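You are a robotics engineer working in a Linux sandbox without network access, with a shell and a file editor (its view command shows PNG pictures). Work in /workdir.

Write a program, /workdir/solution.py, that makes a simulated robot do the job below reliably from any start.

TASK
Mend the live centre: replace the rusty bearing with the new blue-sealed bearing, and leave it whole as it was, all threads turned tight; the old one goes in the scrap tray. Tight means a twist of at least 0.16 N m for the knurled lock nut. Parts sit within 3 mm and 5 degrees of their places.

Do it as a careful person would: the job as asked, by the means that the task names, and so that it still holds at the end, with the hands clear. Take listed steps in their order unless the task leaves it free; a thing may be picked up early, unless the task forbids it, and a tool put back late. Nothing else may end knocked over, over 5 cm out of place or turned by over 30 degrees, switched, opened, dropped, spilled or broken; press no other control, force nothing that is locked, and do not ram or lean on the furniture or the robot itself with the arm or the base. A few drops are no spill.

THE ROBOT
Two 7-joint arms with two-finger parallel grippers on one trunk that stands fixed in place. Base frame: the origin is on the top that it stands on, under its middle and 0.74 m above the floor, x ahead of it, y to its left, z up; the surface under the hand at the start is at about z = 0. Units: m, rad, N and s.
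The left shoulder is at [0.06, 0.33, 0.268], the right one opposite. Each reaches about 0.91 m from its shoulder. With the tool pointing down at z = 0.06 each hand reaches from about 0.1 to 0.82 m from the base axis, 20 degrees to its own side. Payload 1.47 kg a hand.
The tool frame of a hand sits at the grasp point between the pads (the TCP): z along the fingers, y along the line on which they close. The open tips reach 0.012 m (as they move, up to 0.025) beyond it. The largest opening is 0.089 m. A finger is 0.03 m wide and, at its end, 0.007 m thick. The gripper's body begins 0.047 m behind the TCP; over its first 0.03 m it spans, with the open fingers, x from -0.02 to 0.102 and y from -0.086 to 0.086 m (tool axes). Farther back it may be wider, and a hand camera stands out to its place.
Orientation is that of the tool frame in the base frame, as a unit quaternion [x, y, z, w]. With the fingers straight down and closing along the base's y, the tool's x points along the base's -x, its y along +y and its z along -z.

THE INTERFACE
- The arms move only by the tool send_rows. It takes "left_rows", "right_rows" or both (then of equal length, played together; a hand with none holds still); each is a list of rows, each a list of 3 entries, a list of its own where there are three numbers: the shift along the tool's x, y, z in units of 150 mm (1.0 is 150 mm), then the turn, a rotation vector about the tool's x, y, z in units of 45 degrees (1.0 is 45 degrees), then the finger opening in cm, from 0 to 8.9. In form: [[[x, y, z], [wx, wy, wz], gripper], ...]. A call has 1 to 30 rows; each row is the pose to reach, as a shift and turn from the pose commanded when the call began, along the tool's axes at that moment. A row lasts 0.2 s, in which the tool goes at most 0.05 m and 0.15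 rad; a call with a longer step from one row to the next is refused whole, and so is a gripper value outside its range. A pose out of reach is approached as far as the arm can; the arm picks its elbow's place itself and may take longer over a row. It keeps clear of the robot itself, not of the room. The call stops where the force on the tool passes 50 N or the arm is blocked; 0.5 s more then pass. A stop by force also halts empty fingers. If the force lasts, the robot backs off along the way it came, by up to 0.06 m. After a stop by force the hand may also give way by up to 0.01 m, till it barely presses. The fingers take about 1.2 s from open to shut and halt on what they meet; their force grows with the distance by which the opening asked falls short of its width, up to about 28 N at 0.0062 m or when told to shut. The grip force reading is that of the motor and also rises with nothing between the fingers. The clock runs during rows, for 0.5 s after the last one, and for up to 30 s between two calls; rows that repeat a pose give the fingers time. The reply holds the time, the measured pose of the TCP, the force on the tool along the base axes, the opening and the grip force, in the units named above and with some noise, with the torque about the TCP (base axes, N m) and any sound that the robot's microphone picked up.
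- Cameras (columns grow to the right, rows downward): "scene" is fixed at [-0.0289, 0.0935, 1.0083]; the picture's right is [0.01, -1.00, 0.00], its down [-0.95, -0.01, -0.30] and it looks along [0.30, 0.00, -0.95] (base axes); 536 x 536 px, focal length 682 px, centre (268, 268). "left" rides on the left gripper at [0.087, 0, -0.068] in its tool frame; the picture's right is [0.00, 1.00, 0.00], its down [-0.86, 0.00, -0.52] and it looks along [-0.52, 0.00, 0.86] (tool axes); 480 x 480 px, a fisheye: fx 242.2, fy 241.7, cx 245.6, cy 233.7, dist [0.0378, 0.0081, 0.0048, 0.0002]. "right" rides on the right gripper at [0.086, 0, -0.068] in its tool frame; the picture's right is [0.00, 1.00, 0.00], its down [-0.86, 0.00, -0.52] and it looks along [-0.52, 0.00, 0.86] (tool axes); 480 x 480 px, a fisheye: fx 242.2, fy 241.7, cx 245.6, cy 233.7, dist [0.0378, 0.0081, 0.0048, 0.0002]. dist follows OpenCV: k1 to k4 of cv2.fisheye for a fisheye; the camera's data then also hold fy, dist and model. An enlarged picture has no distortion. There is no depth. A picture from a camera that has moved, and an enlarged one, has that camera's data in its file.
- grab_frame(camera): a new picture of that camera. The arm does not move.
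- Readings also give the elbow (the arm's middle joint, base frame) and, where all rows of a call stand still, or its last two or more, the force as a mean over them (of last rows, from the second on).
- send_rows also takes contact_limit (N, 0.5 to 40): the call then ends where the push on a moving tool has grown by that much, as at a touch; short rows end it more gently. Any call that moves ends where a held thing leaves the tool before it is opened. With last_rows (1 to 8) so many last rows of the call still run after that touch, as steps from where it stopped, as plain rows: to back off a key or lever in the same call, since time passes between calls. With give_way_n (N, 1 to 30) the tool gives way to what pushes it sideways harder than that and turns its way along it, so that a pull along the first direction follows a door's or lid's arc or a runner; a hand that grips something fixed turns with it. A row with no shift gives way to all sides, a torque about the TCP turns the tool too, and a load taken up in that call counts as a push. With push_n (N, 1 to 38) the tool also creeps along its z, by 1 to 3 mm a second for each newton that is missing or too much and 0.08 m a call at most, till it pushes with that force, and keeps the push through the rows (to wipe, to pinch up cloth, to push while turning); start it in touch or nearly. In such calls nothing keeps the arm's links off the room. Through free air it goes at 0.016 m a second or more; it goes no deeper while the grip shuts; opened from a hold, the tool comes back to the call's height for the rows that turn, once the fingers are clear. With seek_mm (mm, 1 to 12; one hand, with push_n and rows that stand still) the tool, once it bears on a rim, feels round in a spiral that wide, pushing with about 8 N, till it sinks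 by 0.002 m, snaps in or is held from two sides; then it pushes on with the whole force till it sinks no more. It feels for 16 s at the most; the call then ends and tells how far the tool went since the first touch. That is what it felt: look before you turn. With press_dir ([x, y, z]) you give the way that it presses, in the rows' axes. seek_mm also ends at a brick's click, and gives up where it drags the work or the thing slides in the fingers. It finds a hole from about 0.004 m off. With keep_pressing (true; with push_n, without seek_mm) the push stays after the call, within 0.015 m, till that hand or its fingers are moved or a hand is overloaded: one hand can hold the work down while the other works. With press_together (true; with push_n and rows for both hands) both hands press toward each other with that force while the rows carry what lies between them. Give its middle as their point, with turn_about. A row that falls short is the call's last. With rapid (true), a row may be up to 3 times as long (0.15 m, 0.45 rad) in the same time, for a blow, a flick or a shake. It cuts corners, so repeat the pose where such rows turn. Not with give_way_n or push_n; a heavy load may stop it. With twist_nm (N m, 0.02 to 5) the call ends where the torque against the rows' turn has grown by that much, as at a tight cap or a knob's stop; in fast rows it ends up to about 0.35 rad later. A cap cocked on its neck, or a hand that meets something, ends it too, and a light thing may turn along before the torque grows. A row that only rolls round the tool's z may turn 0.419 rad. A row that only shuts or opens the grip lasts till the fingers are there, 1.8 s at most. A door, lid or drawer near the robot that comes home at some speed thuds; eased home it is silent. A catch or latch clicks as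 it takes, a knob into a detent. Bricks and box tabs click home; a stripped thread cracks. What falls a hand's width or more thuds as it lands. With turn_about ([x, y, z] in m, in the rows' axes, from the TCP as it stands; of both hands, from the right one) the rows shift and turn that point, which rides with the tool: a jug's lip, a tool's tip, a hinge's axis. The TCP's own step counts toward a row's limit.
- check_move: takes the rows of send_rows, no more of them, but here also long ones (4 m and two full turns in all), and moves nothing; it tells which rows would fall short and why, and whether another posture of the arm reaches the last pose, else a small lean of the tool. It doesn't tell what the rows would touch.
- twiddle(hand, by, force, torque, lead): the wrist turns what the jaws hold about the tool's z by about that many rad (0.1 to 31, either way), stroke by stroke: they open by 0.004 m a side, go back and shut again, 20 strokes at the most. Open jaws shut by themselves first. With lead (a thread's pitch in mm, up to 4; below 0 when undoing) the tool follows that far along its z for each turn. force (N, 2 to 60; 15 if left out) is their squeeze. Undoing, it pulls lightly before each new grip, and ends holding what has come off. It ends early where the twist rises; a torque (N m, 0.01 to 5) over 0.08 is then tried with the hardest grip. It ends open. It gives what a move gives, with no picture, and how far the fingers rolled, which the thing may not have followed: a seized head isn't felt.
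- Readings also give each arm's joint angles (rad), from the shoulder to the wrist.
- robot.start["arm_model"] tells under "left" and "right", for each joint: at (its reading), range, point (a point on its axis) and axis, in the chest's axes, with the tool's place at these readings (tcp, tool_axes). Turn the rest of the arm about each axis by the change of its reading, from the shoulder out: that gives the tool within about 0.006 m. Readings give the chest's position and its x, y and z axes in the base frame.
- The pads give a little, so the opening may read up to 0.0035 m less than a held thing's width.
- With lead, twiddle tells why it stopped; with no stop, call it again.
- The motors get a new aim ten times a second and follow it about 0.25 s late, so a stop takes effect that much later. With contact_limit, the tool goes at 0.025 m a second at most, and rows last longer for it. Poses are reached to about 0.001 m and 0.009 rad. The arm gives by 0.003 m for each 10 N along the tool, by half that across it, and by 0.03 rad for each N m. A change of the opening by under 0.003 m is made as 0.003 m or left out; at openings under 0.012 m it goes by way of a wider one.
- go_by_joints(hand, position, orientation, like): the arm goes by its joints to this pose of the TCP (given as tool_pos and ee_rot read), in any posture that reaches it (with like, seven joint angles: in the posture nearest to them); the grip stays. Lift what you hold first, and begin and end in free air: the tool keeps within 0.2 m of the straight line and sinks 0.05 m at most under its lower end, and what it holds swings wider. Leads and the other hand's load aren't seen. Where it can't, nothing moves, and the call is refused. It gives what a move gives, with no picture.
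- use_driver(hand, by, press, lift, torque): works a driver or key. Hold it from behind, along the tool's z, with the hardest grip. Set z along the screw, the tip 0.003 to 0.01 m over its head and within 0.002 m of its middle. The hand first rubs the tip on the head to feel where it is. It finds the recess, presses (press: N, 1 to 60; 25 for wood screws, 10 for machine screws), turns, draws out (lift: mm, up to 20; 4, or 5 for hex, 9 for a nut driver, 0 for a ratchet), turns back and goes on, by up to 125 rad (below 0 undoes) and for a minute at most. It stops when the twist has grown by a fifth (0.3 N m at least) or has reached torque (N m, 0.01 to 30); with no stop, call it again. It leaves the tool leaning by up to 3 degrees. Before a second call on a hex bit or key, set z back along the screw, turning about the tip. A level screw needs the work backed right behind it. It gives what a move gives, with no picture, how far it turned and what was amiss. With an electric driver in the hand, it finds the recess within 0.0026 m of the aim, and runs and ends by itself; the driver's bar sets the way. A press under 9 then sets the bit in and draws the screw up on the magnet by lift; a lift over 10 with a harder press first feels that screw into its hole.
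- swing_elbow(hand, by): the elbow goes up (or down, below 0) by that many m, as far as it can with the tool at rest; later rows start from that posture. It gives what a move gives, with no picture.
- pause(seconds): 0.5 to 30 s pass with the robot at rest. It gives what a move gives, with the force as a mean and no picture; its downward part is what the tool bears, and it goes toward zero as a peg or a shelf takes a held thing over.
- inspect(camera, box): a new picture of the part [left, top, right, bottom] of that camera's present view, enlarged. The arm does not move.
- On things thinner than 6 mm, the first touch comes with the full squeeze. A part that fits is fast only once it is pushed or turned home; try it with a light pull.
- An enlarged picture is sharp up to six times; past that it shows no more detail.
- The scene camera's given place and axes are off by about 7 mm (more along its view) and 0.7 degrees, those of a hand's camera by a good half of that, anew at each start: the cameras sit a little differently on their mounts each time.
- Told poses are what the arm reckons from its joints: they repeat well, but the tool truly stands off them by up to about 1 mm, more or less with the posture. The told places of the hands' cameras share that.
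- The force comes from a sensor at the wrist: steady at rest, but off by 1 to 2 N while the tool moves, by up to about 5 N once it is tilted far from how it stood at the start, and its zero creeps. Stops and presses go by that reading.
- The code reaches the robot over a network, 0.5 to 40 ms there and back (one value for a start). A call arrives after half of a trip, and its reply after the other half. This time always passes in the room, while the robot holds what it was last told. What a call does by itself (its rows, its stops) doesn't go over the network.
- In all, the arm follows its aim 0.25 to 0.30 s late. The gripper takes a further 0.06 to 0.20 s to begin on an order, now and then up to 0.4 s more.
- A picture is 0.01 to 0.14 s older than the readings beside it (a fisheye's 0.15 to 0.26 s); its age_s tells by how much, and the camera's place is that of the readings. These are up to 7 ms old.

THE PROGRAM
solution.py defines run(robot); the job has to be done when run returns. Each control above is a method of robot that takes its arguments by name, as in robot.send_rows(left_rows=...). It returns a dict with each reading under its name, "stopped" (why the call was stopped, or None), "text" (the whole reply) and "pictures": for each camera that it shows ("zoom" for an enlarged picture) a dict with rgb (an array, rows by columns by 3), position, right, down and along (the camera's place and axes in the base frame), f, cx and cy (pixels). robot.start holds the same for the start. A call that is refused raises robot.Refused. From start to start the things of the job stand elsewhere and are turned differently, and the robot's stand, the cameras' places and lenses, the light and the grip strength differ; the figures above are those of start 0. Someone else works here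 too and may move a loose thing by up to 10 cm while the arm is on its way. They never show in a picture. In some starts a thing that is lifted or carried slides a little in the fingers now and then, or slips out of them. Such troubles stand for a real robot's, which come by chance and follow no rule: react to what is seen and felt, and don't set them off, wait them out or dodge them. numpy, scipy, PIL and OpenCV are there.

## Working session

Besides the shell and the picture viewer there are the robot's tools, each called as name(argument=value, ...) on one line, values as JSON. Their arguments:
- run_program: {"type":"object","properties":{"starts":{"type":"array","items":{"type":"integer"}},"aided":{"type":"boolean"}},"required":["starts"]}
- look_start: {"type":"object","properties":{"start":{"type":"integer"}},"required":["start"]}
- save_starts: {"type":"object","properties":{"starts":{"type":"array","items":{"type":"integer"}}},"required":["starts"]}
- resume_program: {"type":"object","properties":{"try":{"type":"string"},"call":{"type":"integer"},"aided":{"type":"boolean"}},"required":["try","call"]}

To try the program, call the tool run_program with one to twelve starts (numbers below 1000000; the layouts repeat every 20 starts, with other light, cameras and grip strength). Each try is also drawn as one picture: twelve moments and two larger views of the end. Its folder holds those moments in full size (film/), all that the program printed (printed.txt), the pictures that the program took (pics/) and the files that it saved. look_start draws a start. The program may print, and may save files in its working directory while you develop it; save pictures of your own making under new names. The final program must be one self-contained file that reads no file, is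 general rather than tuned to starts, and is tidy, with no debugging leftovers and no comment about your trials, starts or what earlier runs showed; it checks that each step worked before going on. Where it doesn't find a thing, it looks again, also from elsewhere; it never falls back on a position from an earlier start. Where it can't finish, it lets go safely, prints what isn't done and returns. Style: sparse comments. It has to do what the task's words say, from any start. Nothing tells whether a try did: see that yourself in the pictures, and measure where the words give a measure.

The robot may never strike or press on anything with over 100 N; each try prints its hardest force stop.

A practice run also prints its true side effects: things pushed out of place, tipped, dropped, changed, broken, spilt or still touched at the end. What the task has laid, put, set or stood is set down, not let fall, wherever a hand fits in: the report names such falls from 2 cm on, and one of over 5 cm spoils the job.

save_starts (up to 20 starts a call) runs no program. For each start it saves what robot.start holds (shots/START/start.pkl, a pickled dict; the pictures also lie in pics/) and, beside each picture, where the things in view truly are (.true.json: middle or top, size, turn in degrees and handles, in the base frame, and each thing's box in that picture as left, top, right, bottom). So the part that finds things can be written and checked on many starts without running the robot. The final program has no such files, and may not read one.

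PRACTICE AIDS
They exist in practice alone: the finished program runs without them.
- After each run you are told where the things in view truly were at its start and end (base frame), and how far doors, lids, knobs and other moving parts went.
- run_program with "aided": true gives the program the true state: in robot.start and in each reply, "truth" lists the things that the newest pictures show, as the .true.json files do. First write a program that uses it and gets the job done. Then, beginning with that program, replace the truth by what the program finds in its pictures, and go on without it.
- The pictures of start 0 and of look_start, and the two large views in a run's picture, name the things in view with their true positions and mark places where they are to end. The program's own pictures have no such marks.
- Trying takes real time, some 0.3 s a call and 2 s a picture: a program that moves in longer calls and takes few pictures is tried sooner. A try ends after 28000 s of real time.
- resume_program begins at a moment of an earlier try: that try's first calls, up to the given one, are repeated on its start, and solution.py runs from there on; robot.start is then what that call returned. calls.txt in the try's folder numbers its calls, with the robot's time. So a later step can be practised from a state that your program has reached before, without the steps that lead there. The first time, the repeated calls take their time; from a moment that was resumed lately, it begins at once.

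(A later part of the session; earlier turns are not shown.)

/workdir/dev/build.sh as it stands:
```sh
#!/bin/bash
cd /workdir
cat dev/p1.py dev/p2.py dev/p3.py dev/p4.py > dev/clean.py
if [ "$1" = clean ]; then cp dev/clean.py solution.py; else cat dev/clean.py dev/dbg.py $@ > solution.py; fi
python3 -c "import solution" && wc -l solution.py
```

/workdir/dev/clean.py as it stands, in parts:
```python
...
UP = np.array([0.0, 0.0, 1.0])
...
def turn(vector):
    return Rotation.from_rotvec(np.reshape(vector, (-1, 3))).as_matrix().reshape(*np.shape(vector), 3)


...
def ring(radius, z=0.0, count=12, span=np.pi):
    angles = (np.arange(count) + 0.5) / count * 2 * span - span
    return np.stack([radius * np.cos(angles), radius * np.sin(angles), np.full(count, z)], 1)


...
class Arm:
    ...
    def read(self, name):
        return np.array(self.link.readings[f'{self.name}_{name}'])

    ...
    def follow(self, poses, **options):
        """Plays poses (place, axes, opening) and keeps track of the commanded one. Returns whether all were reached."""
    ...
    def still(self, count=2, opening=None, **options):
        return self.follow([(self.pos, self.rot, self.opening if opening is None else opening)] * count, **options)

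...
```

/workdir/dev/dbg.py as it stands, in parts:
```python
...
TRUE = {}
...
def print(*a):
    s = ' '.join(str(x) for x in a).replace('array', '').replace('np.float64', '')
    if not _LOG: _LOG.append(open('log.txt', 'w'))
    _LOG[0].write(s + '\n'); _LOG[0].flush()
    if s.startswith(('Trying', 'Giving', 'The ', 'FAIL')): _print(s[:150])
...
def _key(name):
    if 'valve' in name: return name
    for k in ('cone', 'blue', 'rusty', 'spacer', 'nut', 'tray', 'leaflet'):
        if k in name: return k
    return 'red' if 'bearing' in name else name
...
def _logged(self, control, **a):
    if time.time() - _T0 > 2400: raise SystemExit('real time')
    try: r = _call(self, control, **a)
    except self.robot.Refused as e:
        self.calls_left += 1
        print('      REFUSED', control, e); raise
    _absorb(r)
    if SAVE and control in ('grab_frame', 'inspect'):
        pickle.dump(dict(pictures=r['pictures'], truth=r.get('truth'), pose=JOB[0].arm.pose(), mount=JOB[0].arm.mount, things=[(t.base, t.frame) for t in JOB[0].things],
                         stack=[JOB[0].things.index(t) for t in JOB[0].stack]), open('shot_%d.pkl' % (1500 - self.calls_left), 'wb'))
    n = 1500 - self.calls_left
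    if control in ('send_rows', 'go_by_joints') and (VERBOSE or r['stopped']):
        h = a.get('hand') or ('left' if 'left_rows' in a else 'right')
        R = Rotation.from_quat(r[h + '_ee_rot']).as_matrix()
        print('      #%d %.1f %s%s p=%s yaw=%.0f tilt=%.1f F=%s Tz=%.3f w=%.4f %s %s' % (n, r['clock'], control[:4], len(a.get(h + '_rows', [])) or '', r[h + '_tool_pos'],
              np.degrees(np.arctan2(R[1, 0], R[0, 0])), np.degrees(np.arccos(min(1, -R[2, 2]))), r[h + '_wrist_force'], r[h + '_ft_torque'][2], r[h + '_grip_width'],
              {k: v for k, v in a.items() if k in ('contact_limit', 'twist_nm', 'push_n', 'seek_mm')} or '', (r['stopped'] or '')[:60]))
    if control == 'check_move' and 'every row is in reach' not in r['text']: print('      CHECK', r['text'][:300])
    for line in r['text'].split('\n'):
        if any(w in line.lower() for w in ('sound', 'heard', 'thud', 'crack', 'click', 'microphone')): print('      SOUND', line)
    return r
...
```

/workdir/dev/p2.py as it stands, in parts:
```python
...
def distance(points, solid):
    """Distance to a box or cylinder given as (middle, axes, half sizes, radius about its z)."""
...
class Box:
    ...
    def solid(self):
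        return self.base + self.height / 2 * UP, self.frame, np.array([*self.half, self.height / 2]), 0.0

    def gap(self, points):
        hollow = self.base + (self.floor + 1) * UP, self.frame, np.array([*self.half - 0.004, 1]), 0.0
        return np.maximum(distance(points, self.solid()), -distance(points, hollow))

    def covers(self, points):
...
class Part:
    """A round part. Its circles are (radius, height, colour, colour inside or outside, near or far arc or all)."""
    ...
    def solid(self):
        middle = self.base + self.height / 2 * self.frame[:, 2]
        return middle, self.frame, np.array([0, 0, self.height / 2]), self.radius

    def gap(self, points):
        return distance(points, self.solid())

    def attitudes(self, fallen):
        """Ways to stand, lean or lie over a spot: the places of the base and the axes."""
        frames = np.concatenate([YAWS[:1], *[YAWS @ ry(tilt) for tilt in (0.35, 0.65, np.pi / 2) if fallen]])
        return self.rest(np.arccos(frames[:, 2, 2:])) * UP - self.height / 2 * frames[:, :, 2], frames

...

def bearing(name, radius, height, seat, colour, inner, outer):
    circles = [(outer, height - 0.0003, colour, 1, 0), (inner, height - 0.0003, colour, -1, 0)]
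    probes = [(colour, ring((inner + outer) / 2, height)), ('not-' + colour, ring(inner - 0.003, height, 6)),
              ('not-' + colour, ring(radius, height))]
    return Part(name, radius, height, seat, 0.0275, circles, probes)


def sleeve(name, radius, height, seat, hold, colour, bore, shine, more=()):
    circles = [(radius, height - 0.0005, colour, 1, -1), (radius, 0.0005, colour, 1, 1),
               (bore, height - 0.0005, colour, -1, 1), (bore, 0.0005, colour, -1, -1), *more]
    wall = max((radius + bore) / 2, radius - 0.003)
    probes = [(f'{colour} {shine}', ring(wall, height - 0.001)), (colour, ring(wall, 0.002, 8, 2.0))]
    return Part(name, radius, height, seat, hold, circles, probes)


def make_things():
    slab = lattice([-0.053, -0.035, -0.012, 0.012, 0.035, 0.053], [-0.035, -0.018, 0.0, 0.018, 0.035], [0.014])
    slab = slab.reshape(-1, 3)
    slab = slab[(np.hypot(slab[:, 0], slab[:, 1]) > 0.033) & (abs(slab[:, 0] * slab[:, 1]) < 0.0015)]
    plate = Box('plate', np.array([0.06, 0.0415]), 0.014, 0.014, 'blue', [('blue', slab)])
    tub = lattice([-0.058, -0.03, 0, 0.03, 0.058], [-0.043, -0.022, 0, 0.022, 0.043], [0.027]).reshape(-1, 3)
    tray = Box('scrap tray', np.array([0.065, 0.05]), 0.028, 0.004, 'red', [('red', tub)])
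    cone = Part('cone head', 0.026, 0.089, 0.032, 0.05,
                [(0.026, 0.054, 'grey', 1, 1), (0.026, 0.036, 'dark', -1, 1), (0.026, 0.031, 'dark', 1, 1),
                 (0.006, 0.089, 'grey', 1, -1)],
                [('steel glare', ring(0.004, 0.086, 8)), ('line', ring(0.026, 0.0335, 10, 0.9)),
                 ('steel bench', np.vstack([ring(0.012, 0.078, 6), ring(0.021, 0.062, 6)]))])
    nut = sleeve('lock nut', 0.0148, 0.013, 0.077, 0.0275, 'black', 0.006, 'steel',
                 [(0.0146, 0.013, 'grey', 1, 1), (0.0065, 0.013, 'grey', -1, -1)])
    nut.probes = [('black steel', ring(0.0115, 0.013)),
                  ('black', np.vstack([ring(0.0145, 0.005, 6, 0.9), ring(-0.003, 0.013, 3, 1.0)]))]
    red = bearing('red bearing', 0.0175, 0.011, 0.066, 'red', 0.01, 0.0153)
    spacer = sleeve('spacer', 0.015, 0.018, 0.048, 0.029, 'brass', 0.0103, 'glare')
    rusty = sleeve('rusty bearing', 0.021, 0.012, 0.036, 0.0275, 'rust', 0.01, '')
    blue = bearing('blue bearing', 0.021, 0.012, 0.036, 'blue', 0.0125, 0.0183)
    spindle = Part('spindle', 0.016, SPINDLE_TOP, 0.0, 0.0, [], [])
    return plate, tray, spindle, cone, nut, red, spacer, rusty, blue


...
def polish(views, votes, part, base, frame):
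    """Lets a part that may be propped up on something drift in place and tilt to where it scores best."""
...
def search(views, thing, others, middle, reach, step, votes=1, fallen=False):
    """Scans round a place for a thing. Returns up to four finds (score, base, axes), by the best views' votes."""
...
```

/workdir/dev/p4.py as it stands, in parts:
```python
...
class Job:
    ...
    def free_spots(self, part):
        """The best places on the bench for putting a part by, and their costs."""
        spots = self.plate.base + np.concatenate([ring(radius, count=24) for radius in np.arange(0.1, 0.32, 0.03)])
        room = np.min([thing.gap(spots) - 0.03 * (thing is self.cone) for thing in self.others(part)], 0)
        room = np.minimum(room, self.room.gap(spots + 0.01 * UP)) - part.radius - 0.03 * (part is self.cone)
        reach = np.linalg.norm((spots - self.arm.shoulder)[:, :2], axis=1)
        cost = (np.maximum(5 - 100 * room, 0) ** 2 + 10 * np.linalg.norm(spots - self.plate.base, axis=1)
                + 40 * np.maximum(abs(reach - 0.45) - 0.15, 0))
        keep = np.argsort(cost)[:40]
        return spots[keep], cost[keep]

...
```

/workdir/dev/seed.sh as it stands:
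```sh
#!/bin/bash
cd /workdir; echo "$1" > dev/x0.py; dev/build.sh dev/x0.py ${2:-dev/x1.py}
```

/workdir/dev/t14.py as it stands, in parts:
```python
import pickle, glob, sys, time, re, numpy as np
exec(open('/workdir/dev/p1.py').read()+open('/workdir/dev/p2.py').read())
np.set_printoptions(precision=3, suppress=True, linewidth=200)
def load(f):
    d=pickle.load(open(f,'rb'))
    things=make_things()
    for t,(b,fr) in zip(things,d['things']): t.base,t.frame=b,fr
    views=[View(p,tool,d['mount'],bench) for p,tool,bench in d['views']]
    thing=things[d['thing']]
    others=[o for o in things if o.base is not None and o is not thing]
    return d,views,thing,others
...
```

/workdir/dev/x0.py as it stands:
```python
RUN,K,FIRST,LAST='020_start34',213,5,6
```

View /workdir/dev/o.png

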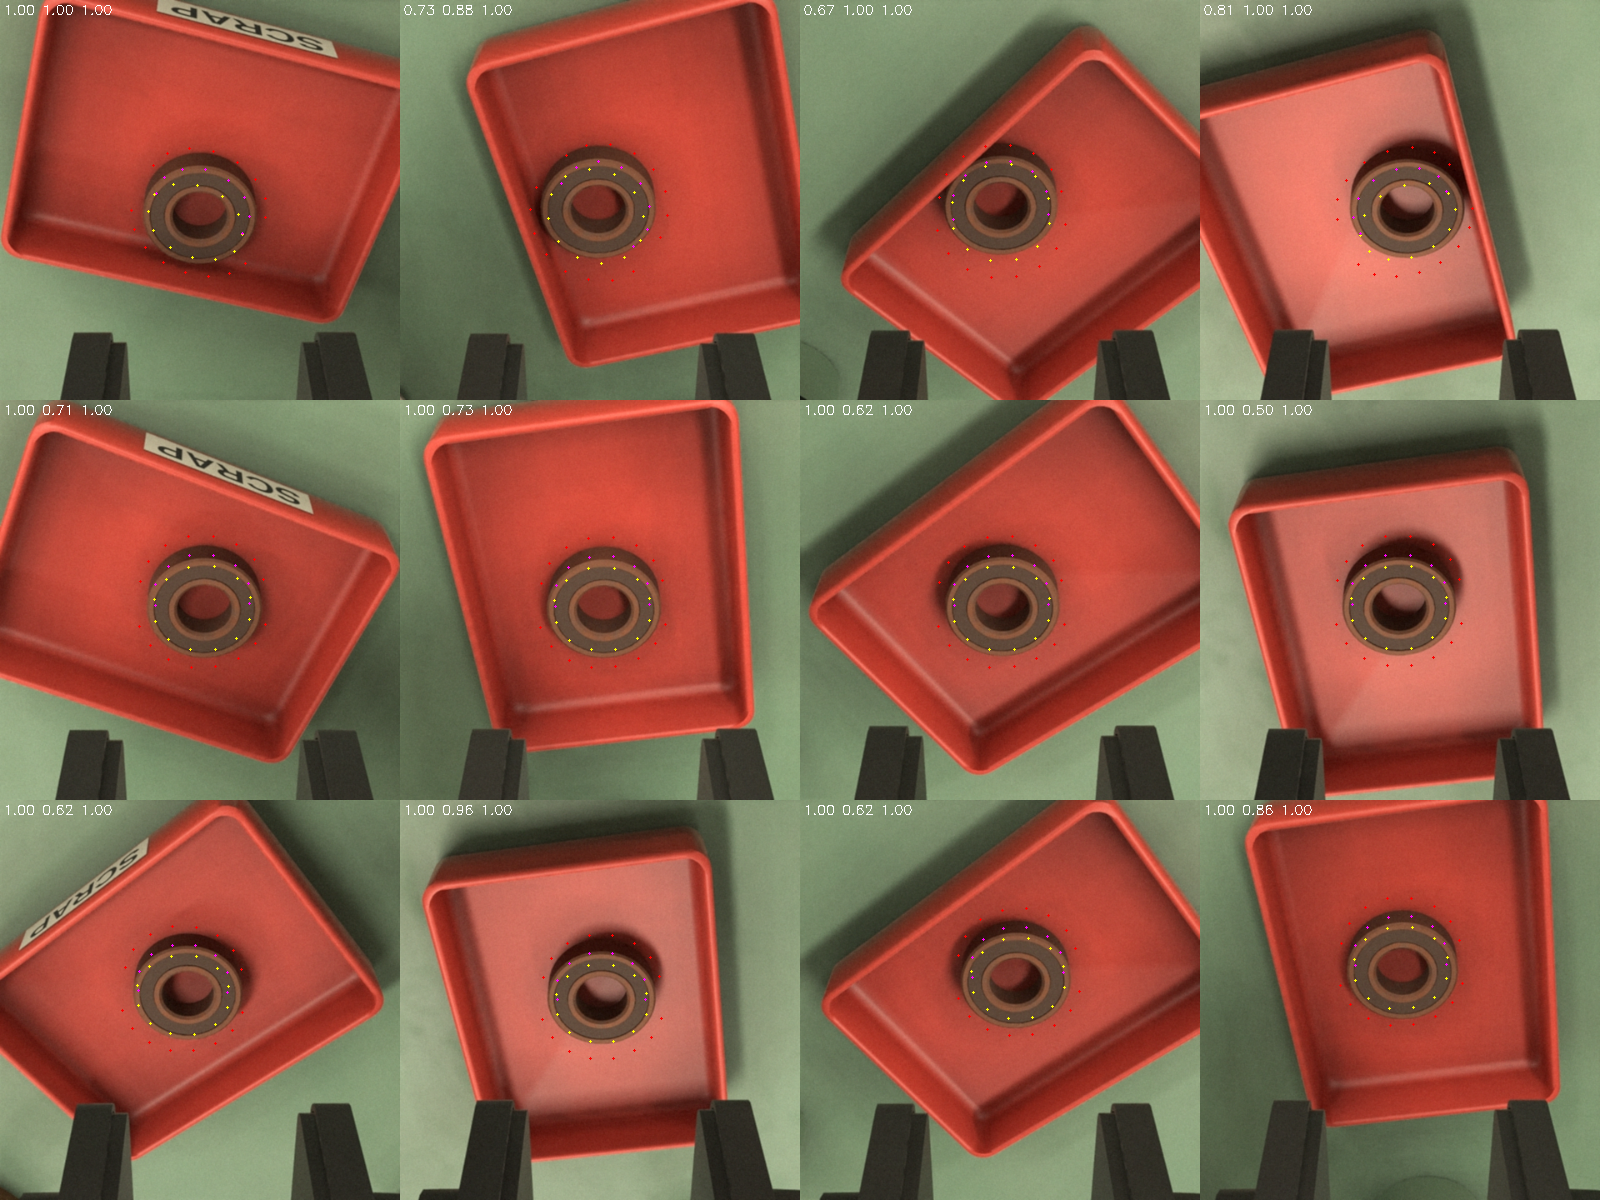

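```bash
cd /workdir; python3 - <<'E'
s=open('dev/p2.py').read()
s=s.replace("""def sleeve(name, radius, height, seat, hold, colour, bore, shine, more=()):
    circles = [(radius, height - 0.0005, colour, 1, -1), (radius, 0.0005, colour, 1, 1),
               (bore, height - 0.0005, colour, -1, 1), (bore, 0.0005, colour, -1, -1), *more]
    wall = max((radius + bore) / 2, radius - 0.003)
    probes = [(f'{colour} {shine}', ring(wall, height - 0.001)), (colour, ring(wall, 0.002, 8, 2.0))]
""","""def sleeve(name, radius, height, seat, hold, colour, bore, shine='', shade='', more=()):
    circles = [(radius, height - 0.0005, colour, 1, -1), (radius, 0.0005, colour, 1, 1),
               (bore, height - 0.0005, colour, -1, 1), (bore, 0.0005, colour, -1, -1), *more]
    wall = max((radius + bore) / 2, radius - 0.003)
    probes = [(f'{colour} {shine}', ring(wall, height - 0.001)), (f'{colour} {shade}', ring(wall, 0.002, 8, 2.0))]
""")
s=s.replace("""'black', 0.006, 'steel',
                 [(0.0146""","""'black', 0.006,
                 more=[(0.0146""")
s=s.replace("0.036, 0.0275, 'rust', 0.01, '')","0.036, 0.0253, 'rust', 0.01, shade='dark')")
s=s.replace("0.0103, 'glare')","0.0103, shine='glare')")
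s=s.replace("def bearing(name, radius, height, seat, colour, inner, outer):","def bearing(name, radius, height, seat, hold, colour, inner, outer):")
s=s.replace("return Part(name, radius, height, seat, 0.0275, circles, probes)","return Part(name, radius, height, seat, hold, circles, probes)")
s=s.replace("0.011, 0.066, 'red'","0.011, 0.066, 0.0259, 'red'").replace("0.012, 0.036, 'blue'","0.012, 0.036, 0.0253, 'blue'")
s=s.replace("""        hollow = self.base + (self.floor + 1) * UP, self.frame, np.array([*self.half - 0.004, 1]), 0.0
        return np.maximum(distance(points, self.solid()), -distance(points, hollow))
""","""        hollow = self.base, self.frame, np.array([*self.half - 0.004, 1]) * (self.floor < self.height), 0.0
        return np.maximum(distance(points, self.solid()), -distance(points, hollow))
""")
open('dev/p2.py','w').write(s)
s=open('dev/p4.py').read()
s=s.replace("room = np.min([thing.gap(spots) - 0.03","room = np.min([distance(spots, thing.solid()) - 0.03")
open('dev/p4.py','w').write(s)
E
cat > dev/t18.py <<'E'
import sys; sys.argv.append('x')
exec(open('/workdir/dev/t14.py').read().split("if __name__")[0])
for f in sorted(glob.glob('/workdir/runs/%s/search_*.pkl'%sys.argv[1]),key=lambda f:(f.split('search_')[0],int(f.split('_')[-1][:-4]))):
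    d,views,thing,others=load(f)
    al=search(views,thing,others,*d['args'])
    t=d.get('truth')
    fmt=lambda L:[('%.2f'%s,(b+thing.height/2*fr[:,2]).round(3).tolist(),int(np.degrees(np.arccos(min(1,fr[2,2]))))) for s,b,fr in L]
    print(f[14:],thing.name,len(views),fmt(al),'T',t and (t['centre'],t['tilt']))
E
python3 dev/t18.py '02*_start34' | cut -c1-230
```

```text
020_start34/search_151.pkl rusty bearing 5 [('0.92', [0.226, -0.101, 0.006], 0), ('0.40', [0.478, -0.38, 0.006], 0), ('0.30', [0.366, -0.329, 0.021], 37), ('0.29', [0.507, -0.402, 0.021], 89)] T None
020_start34/search_165.pkl rusty bearing 4 [('0.97', [0.224, -0.1, 0.006], 0)] T None
020_start34/search_199.pkl rusty bearing 6 [('0.82', [0.409, -0.323, 0.021], 89), ('0.57', [0.471, -0.366, 0.021], 89), ('0.51', [0.513, -0.395, 0.021], 89), ('0.45', [0.381, -0.335, 0.021], 89)] T None
020_start34/search_213.pkl rusty bearing 4 [('0.75', [0.407, -0.321, 0.017], 37)] T None
020_start34/search_234.pkl rusty bearing 5 [('0.96', [0.41, -0.322, 0.021], 89), ('0.48', [0.478, -0.378, 0.006], 0), ('0.46', [0.51, -0.391, 0.021], 89), ('0.45', [0.548, -0.426, 0.021], 89)] T None
020_start34/search_246.pkl rusty bearing 4 [('0.79', [0.406, -0.319, 0.017], 37)] T None
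020_start34/search_267.pkl rusty bearing 5 [('0.94', [0.41, -0.321, 0.021], 89), ('0.45', [0.478, -0.377, 0.006], 0), ('0.45', [0.51, -0.405, 0.021], 89), ('0.40', [0.381, -0.336, 0.021], 89)] T None
020_start34/search_284.pkl rusty bearing 5 [('0.89', [0.407, -0.32, 0.017], 37)] T None
020_start34/search_305.pkl rusty bearing 5 [('0.95', [0.409, -0.322, 0.021], 89), ('0.55', [0.479, -0.378, 0.006], 0), ('0.48', [0.513, -0.394, 0.021], 89), ('0.41', [0.549, -0.43, 0.021], 89)] T None
020_start34/search_322.pkl rusty bearing 5 [('0.88', [0.407, -0.32, 0.017], 37)] T None
020_start34/search_343.pkl rusty bearing 5 [('0.98', [0.41, -0.323, 0.021], 89), ('0.52', [0.514, -0.393, 0.021], 89), ('0.50', [0.358, -0.335, 0.025], 89), ('0.49', [0.478, -0.379, 0.006], 0)] T None
020_start34/search_360.pkl rusty bearing 5 [('0.82', [0.407, -0.321, 0.017], 37)] T None
021_start34/search_236.pkl rusty bearing 5 [('0.98', [0.366, -0.25, 0.01], 0), ('0.50', [0.48, -0.378, 0.006], 0), ('0.46', [0.512, -0.392, 0.021], 89), ('0.43', [0.398, -0.262, 0.021], 37)] T None
021_start34/search_253.pkl rusty bearing 5 [('0.99', [0.367, -0.25, 0.01], 0)] T None
022_start34/search_236.pkl rusty bearing 5 [('0.96', [0.366, -0.25, 0.01], 0), ('0.51', [0.48, -0.378, 0.006], 0), ('0.50', [0.514, -0.394, 0.021], 89), ('0.45', [0.398, -0.262, 0.021], 37)] T None
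022_start34/search_253.pkl rusty bearing 5 [('0.98', [0.367, -0.249, 0.01], 0)] T None
022_start34/search_280.pkl rusty bearing 6 [('0.95', [0.365, -0.25, 0.01], 0), ('0.60', [0.473, -0.366, 0.021], 89), ('0.48', [0.505, -0.41, 0.006], 0), ('0.42', [0.551, -0.432, 0.021], 89)] T None
022_start34/search_297.pkl rusty bearing 5 [('0.99', [0.366, -0.248, 0.01], 0)] T None
022_start34/search_323.pkl rusty bearing 6 [('0.99', [0.343, -0.267, 0.01], 0), ('0.48', [0.511, -0.393, 0.021], 89), ('0.47', [0.479, -0.377, 0.006], 0), ('0.43', [0.531, -0.455, 0.021], 89)] T None
022_start34/search_338.pkl rusty bearing 5 [('1.00', [0.342, -0.267, 0.01], 0)] T None
022_start34/search_376.pkl rusty bearing 6 [('0.97', [0.35, -0.27, 0.01], 0), ('0.57', [0.472, -0.366, 0.021], 89), ('0.51', [0.512, -0.39, 0.021], 89), ('0.45', [0.547, -0.428, 0.021], 89)] T None
022_start34/search_391.pkl rusty bearing 5 [('0.99', [0.351, -0.272, 0.01], 0)] T None
```

```bash
cd /workdir; python3 dev/t14.py 020_start34 213 284 322
```

```text
/workdir/runs/020_start34/search_213.pkl rusty bearing [('0.75', array([ 0.407, -0.321,  0.017]), array([ 0.428, -0.428,  0.796]))]
/workdir/runs/020_start34/search_284.pkl rusty bearing [('0.89', array([ 0.407, -0.32 ,  0.017]), array([ 0.428, -0.428,  0.796]))]
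/workdir/runs/020_start34/search_322.pkl rusty bearing [('0.88', array([ 0.407, -0.32 ,  0.017]), array([ 0.428, -0.428,  0.796]))]
```

View /workdir/dev/o.png

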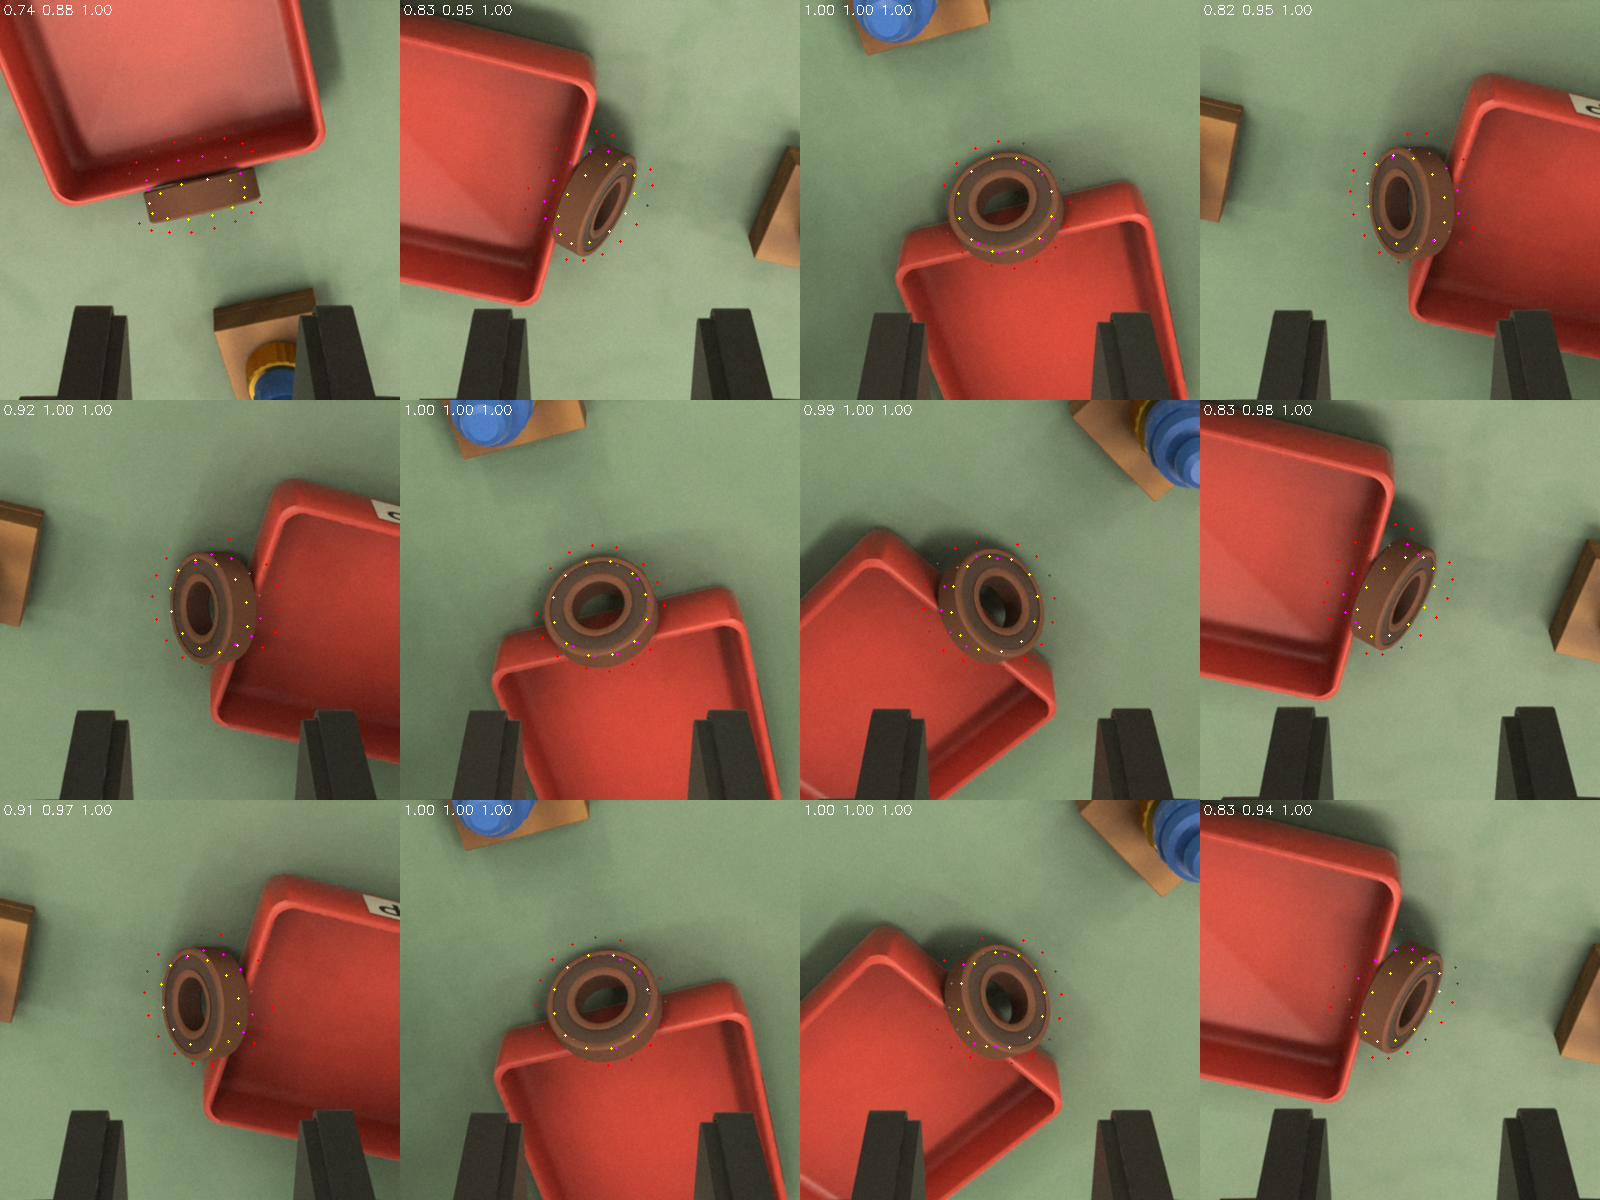

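```bash
cd /workdir; python3 - <<'E'
s=open('dev/p2.py').read()
s=s.replace("for tilt in (0.35, 0.65, np.pi / 2) if fallen","for tilt in (0.35, 0.7, 1.15, np.pi / 2) if fallen")
open('dev/p2.py','w').write(s)
s=open('dev/t18.py').read()
s=s.replace("    t=d.get","    if d['args'][1]<0.1 and al and thing.reversible: al.append(polish(views,4,thing,*al[0][1:]))\n    t=d.get")
open('dev/t18.py','w').write(s)
E
time python3 dev/t18.py '02*_start34' | cut -c1-230;  python3 dev/t18.py '017_start8' | head -7| cut -c1-230
```

```text
020_start34/search_151.pkl rusty bearing 5 [('0.92', [0.226, -0.101, 0.006], 0), ('0.40', [0.478, -0.38, 0.006], 0), ('0.31', [0.414, -0.289, 0.026], 65), ('0.31', [0.378, -0.333, 0.022], 65)] T None
020_start34/search_165.pkl rusty bearing 4 [('0.97', [0.224, -0.1, 0.006], 0), ('0.98', [0.225, -0.1, 0.006], 12)] T None
020_start34/search_199.pkl rusty bearing 6 [('0.95', [0.405, -0.319, 0.022], 65), ('0.57', [0.471, -0.366, 0.021], 89), ('0.51', [0.513, -0.395, 0.021], 89), ('0.44', [0.377, -0.335, 0.022], 65)] T None
020_start34/search_213.pkl rusty bearing 4 [('0.89', [0.409, -0.321, 0.022], 65), ('1.00', [0.41, -0.321, 0.021], 62)] T None
020_start34/search_234.pkl rusty bearing 5 [('0.96', [0.41, -0.322, 0.021], 89), ('0.48', [0.478, -0.378, 0.006], 0), ('0.46', [0.51, -0.391, 0.021], 89), ('0.45', [0.548, -0.426, 0.021], 89)] T None
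020_start34/search_246.pkl rusty bearing 4 [('0.90', [0.408, -0.321, 0.022], 65), ('1.00', [0.407, -0.324, 0.021], 60)] T None
020_start34/search_267.pkl rusty bearing 5 [('0.94', [0.41, -0.321, 0.021], 89), ('0.45', [0.478, -0.377, 0.006], 0), ('0.45', [0.51, -0.405, 0.021], 89), ('0.40', [0.381, -0.336, 0.021], 89)] T None
020_start34/search_284.pkl rusty bearing 5 [('0.96', [0.409, -0.321, 0.022], 65), ('1.00', [0.41, -0.32, 0.019], 59)] T None
020_start34/search_305.pkl rusty bearing 5 [('0.95', [0.409, -0.322, 0.021], 89), ('0.55', [0.479, -0.378, 0.006], 0), ('0.48', [0.513, -0.394, 0.021], 89), ('0.41', [0.549, -0.43, 0.021], 89)] T None
020_start34/search_322.pkl rusty bearing 5 [('0.95', [0.409, -0.321, 0.022], 65), ('1.00', [0.409, -0.321, 0.02], 61)] T None
020_start34/search_343.pkl rusty bearing 5 [('0.98', [0.41, -0.323, 0.021], 89), ('0.52', [0.514, -0.393, 0.021], 89), ('0.50', [0.358, -0.335, 0.025], 89), ('0.49', [0.478, -0.379, 0.006], 0)] T None
020_start34/search_360.pkl rusty bearing 5 [('0.96', [0.409, -0.321, 0.022], 65), ('1.00', [0.408, -0.321, 0.019], 55)] T None
021_start34/search_236.pkl rusty bearing 5 [('0.98', [0.366, -0.25, 0.01], 0), ('0.50', [0.48, -0.378, 0.006], 0), ('0.46', [0.512, -0.392, 0.021], 89), ('0.41', [0.398, -0.262, 0.022], 40)] T None
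021_start34/search_253.pkl rusty bearing 5 [('0.99', [0.367, -0.25, 0.01], 0), ('1.00', [0.368, -0.247, 0.008], 14)] T None
022_start34/search_236.pkl rusty bearing 5 [('0.96', [0.366, -0.25, 0.01], 0), ('0.51', [0.48, -0.378, 0.006], 0), ('0.50', [0.514, -0.394, 0.021], 89), ('0.42', [0.398, -0.262, 0.022], 40)] T None
022_start34/search_253.pkl rusty bearing 5 [('0.98', [0.367, -0.249, 0.01], 0), ('1.00', [0.368, -0.248, 0.012], 8)] T None
022_start34/search_280.pkl rusty bearing 6 [('0.95', [0.365, -0.25, 0.01], 0), ('0.60', [0.473, -0.366, 0.021], 89), ('0.48', [0.505, -0.41, 0.006], 0), ('0.42', [0.309, -0.286, 0.026], 65)] T None
022_start34/search_297.pkl rusty bearing 5 [('0.99', [0.366, -0.248, 0.01], 0), ('1.00', [0.366, -0.248, 0.011], 3)] T None
022_start34/search_323.pkl rusty bearing 6 [('0.99', [0.343, -0.267, 0.01], 0), ('0.48', [0.511, -0.393, 0.021], 89), ('0.47', [0.479, -0.377, 0.006], 0), ('0.44', [0.381, -0.333, 0.022], 65)] T None
022_start34/search_338.pkl rusty bearing 5 [('1.00', [0.342, -0.267, 0.01], 0), ('1.00', [0.342, -0.266, 0.009], 7)] T None
022_start34/search_376.pkl rusty bearing 6 [('0.97', [0.35, -0.27, 0.01], 0), ('0.57', [0.472, -0.366, 0.021], 89), ('0.51', [0.512, -0.39, 0.021], 89), ('0.45', [0.547, -0.428, 0.021], 89)] T None
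022_start34/search_391.pkl rusty bearing 5 [('0.99', [0.351, -0.272, 0.01], 0), ('1.00', [0.351, -0.272, 0.011], 16)] T None
017_start8/search_198.pkl spacer 3 [('0.79', [0.101, 0.195, 0.015], 89)] T ([0.1, 0.195, 0.015], 90)
017_start8/search_209.pkl spacer 3 [('0.94', [0.102, 0.195, 0.015], 89), ('0.98', [0.101, 0.194, 0.017], 87)] T ([0.1, 0.195, 0.015], 90)
017_start8/search_253.pkl lock nut 1 [('1.00', [0.059, 0.148, 0.015], 89), ('0.51', [-0.041, 0.022, 0.015], 89), ('0.47', [0.014, -0.226, 0.015], 89), ('0.45', [-0.014, -0.231, 0.015], 89)] T ([0.054, 0.15, 0.007], 180)
017_start8/search_262.pkl lock nut 3 [('0.94', [0.056, 0.15, 0.006], 0), ('0.98', [0.055, 0.15, 0.005], 16)] T ([0.054, 0.15, 0.007], 180)
017_start8/search_319.pkl red bearing 5 [('0.90', [0.162, -0.067, 0.015], 40), ('0.28', [0.216, -0.365, 0.019], 40), ('0.24', [0.156, -0.331, 0.018], 89), ('0.21', [0.265, -0.326, 0.018], 89)] T ([0.177, 0.158, 0.006], 0)
017_start8/search_339.pkl red bearing 6 [('0.94', [0.161, -0.067, 0.015], 40), ('1.00', [0.16, -0.068, 0.015], 37)] T ([0.177, 0.158, 0.006], 0)
017_start8/search_393.pkl blue bearing 5 [('0.53', [0.218, -0.134, 0.02], 0), ('0.34', [0.186, -0.13, 0.035], 89), ('0.31', [0.258, -0.102, 0.021], 89), ('0.30', [0.246, -0.122, 0.035], 89)] T ([0.163, 0.048, 0.006], 0)
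real	0m45.910s
user	0m46.922s
sys	0m5.237s
Exception ignored on flushing sys.stdout:
BrokenPipeError: [Errno 32] Broken pipe
```

```bash
cd /workdir; cat > dev/x5.py <<'E'

# ======== practice only: lets parts fall on the way, to exercise the recovery
import os
_rng = np.random.default_rng(int.from_bytes(os.urandom(4), 'little'))
_ARMED, _COUNT = [False], {}
_fetch2 = Job.fetch
def _armfetch(self, part):
    _fetch2(self, part)
    _COUNT[part] = _COUNT.get(part, 0)
    _ARMED[0] = _rng.random() < PDROP.get(_key(part.name), 0.5) and _COUNT[part] < 2
Job.fetch = _armfetch
_swing = Arm.swing
def _dropswing(self, pos, rot):
    far = np.linalg.norm((pos - self.pos)[:2])
    if self.held and _ARMED[0] and far > 0.03:
        _ARMED[0] = False; _COUNT[self.held] += 1
        count = int(np.linalg.norm(pos - self.pos) / 0.025) + 1
        way = Rotation.from_matrix(rot @ self.rot.T).as_rotvec()
        way *= min(1, 0.12 * count / (np.linalg.norm(way) + 1e-9)) * _rng.uniform()
        k = _rng.integers(count + 1)
        poses = [(self.pos + min(1, (i + 1) / count) * (pos - self.pos), turn(min(1, (i + 1) / count) * way) @ self.rot, 0.0 if i < k else 2 * self.held.radius + 0.003) for i in range(min(k + 2, 30))]
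        print('The test lets the', self.held.name, 'fall at', k, 'of', count, poses[-1][0].round(3))
        self.follow(poses)
        self.still(3, 0.0)
    return _swing(self, pos, rot)
Arm.swing = _dropswing
_hunt2 = Job.hunt
def _saidhunt(self, thing):
    _hunt2(self, thing)
    t = TRUE.get(_key(thing.name))
    print('The hunt ends: %s at %s tilt %.0f true %s' % (thing.name, thing.solid()[0].round(3), np.degrees(np.arccos(min(1, thing.frame[2, 2]))), t and (t['centre'], t['tilt'])))
Job.hunt = _saidhunt
E
sed -i 's/_T0 > 2400/_T0 > 5400/' dev/dbg.py
dev/seed.sh "PDROP={}" dev/x5.py
```

```text
1384 solution.py
```

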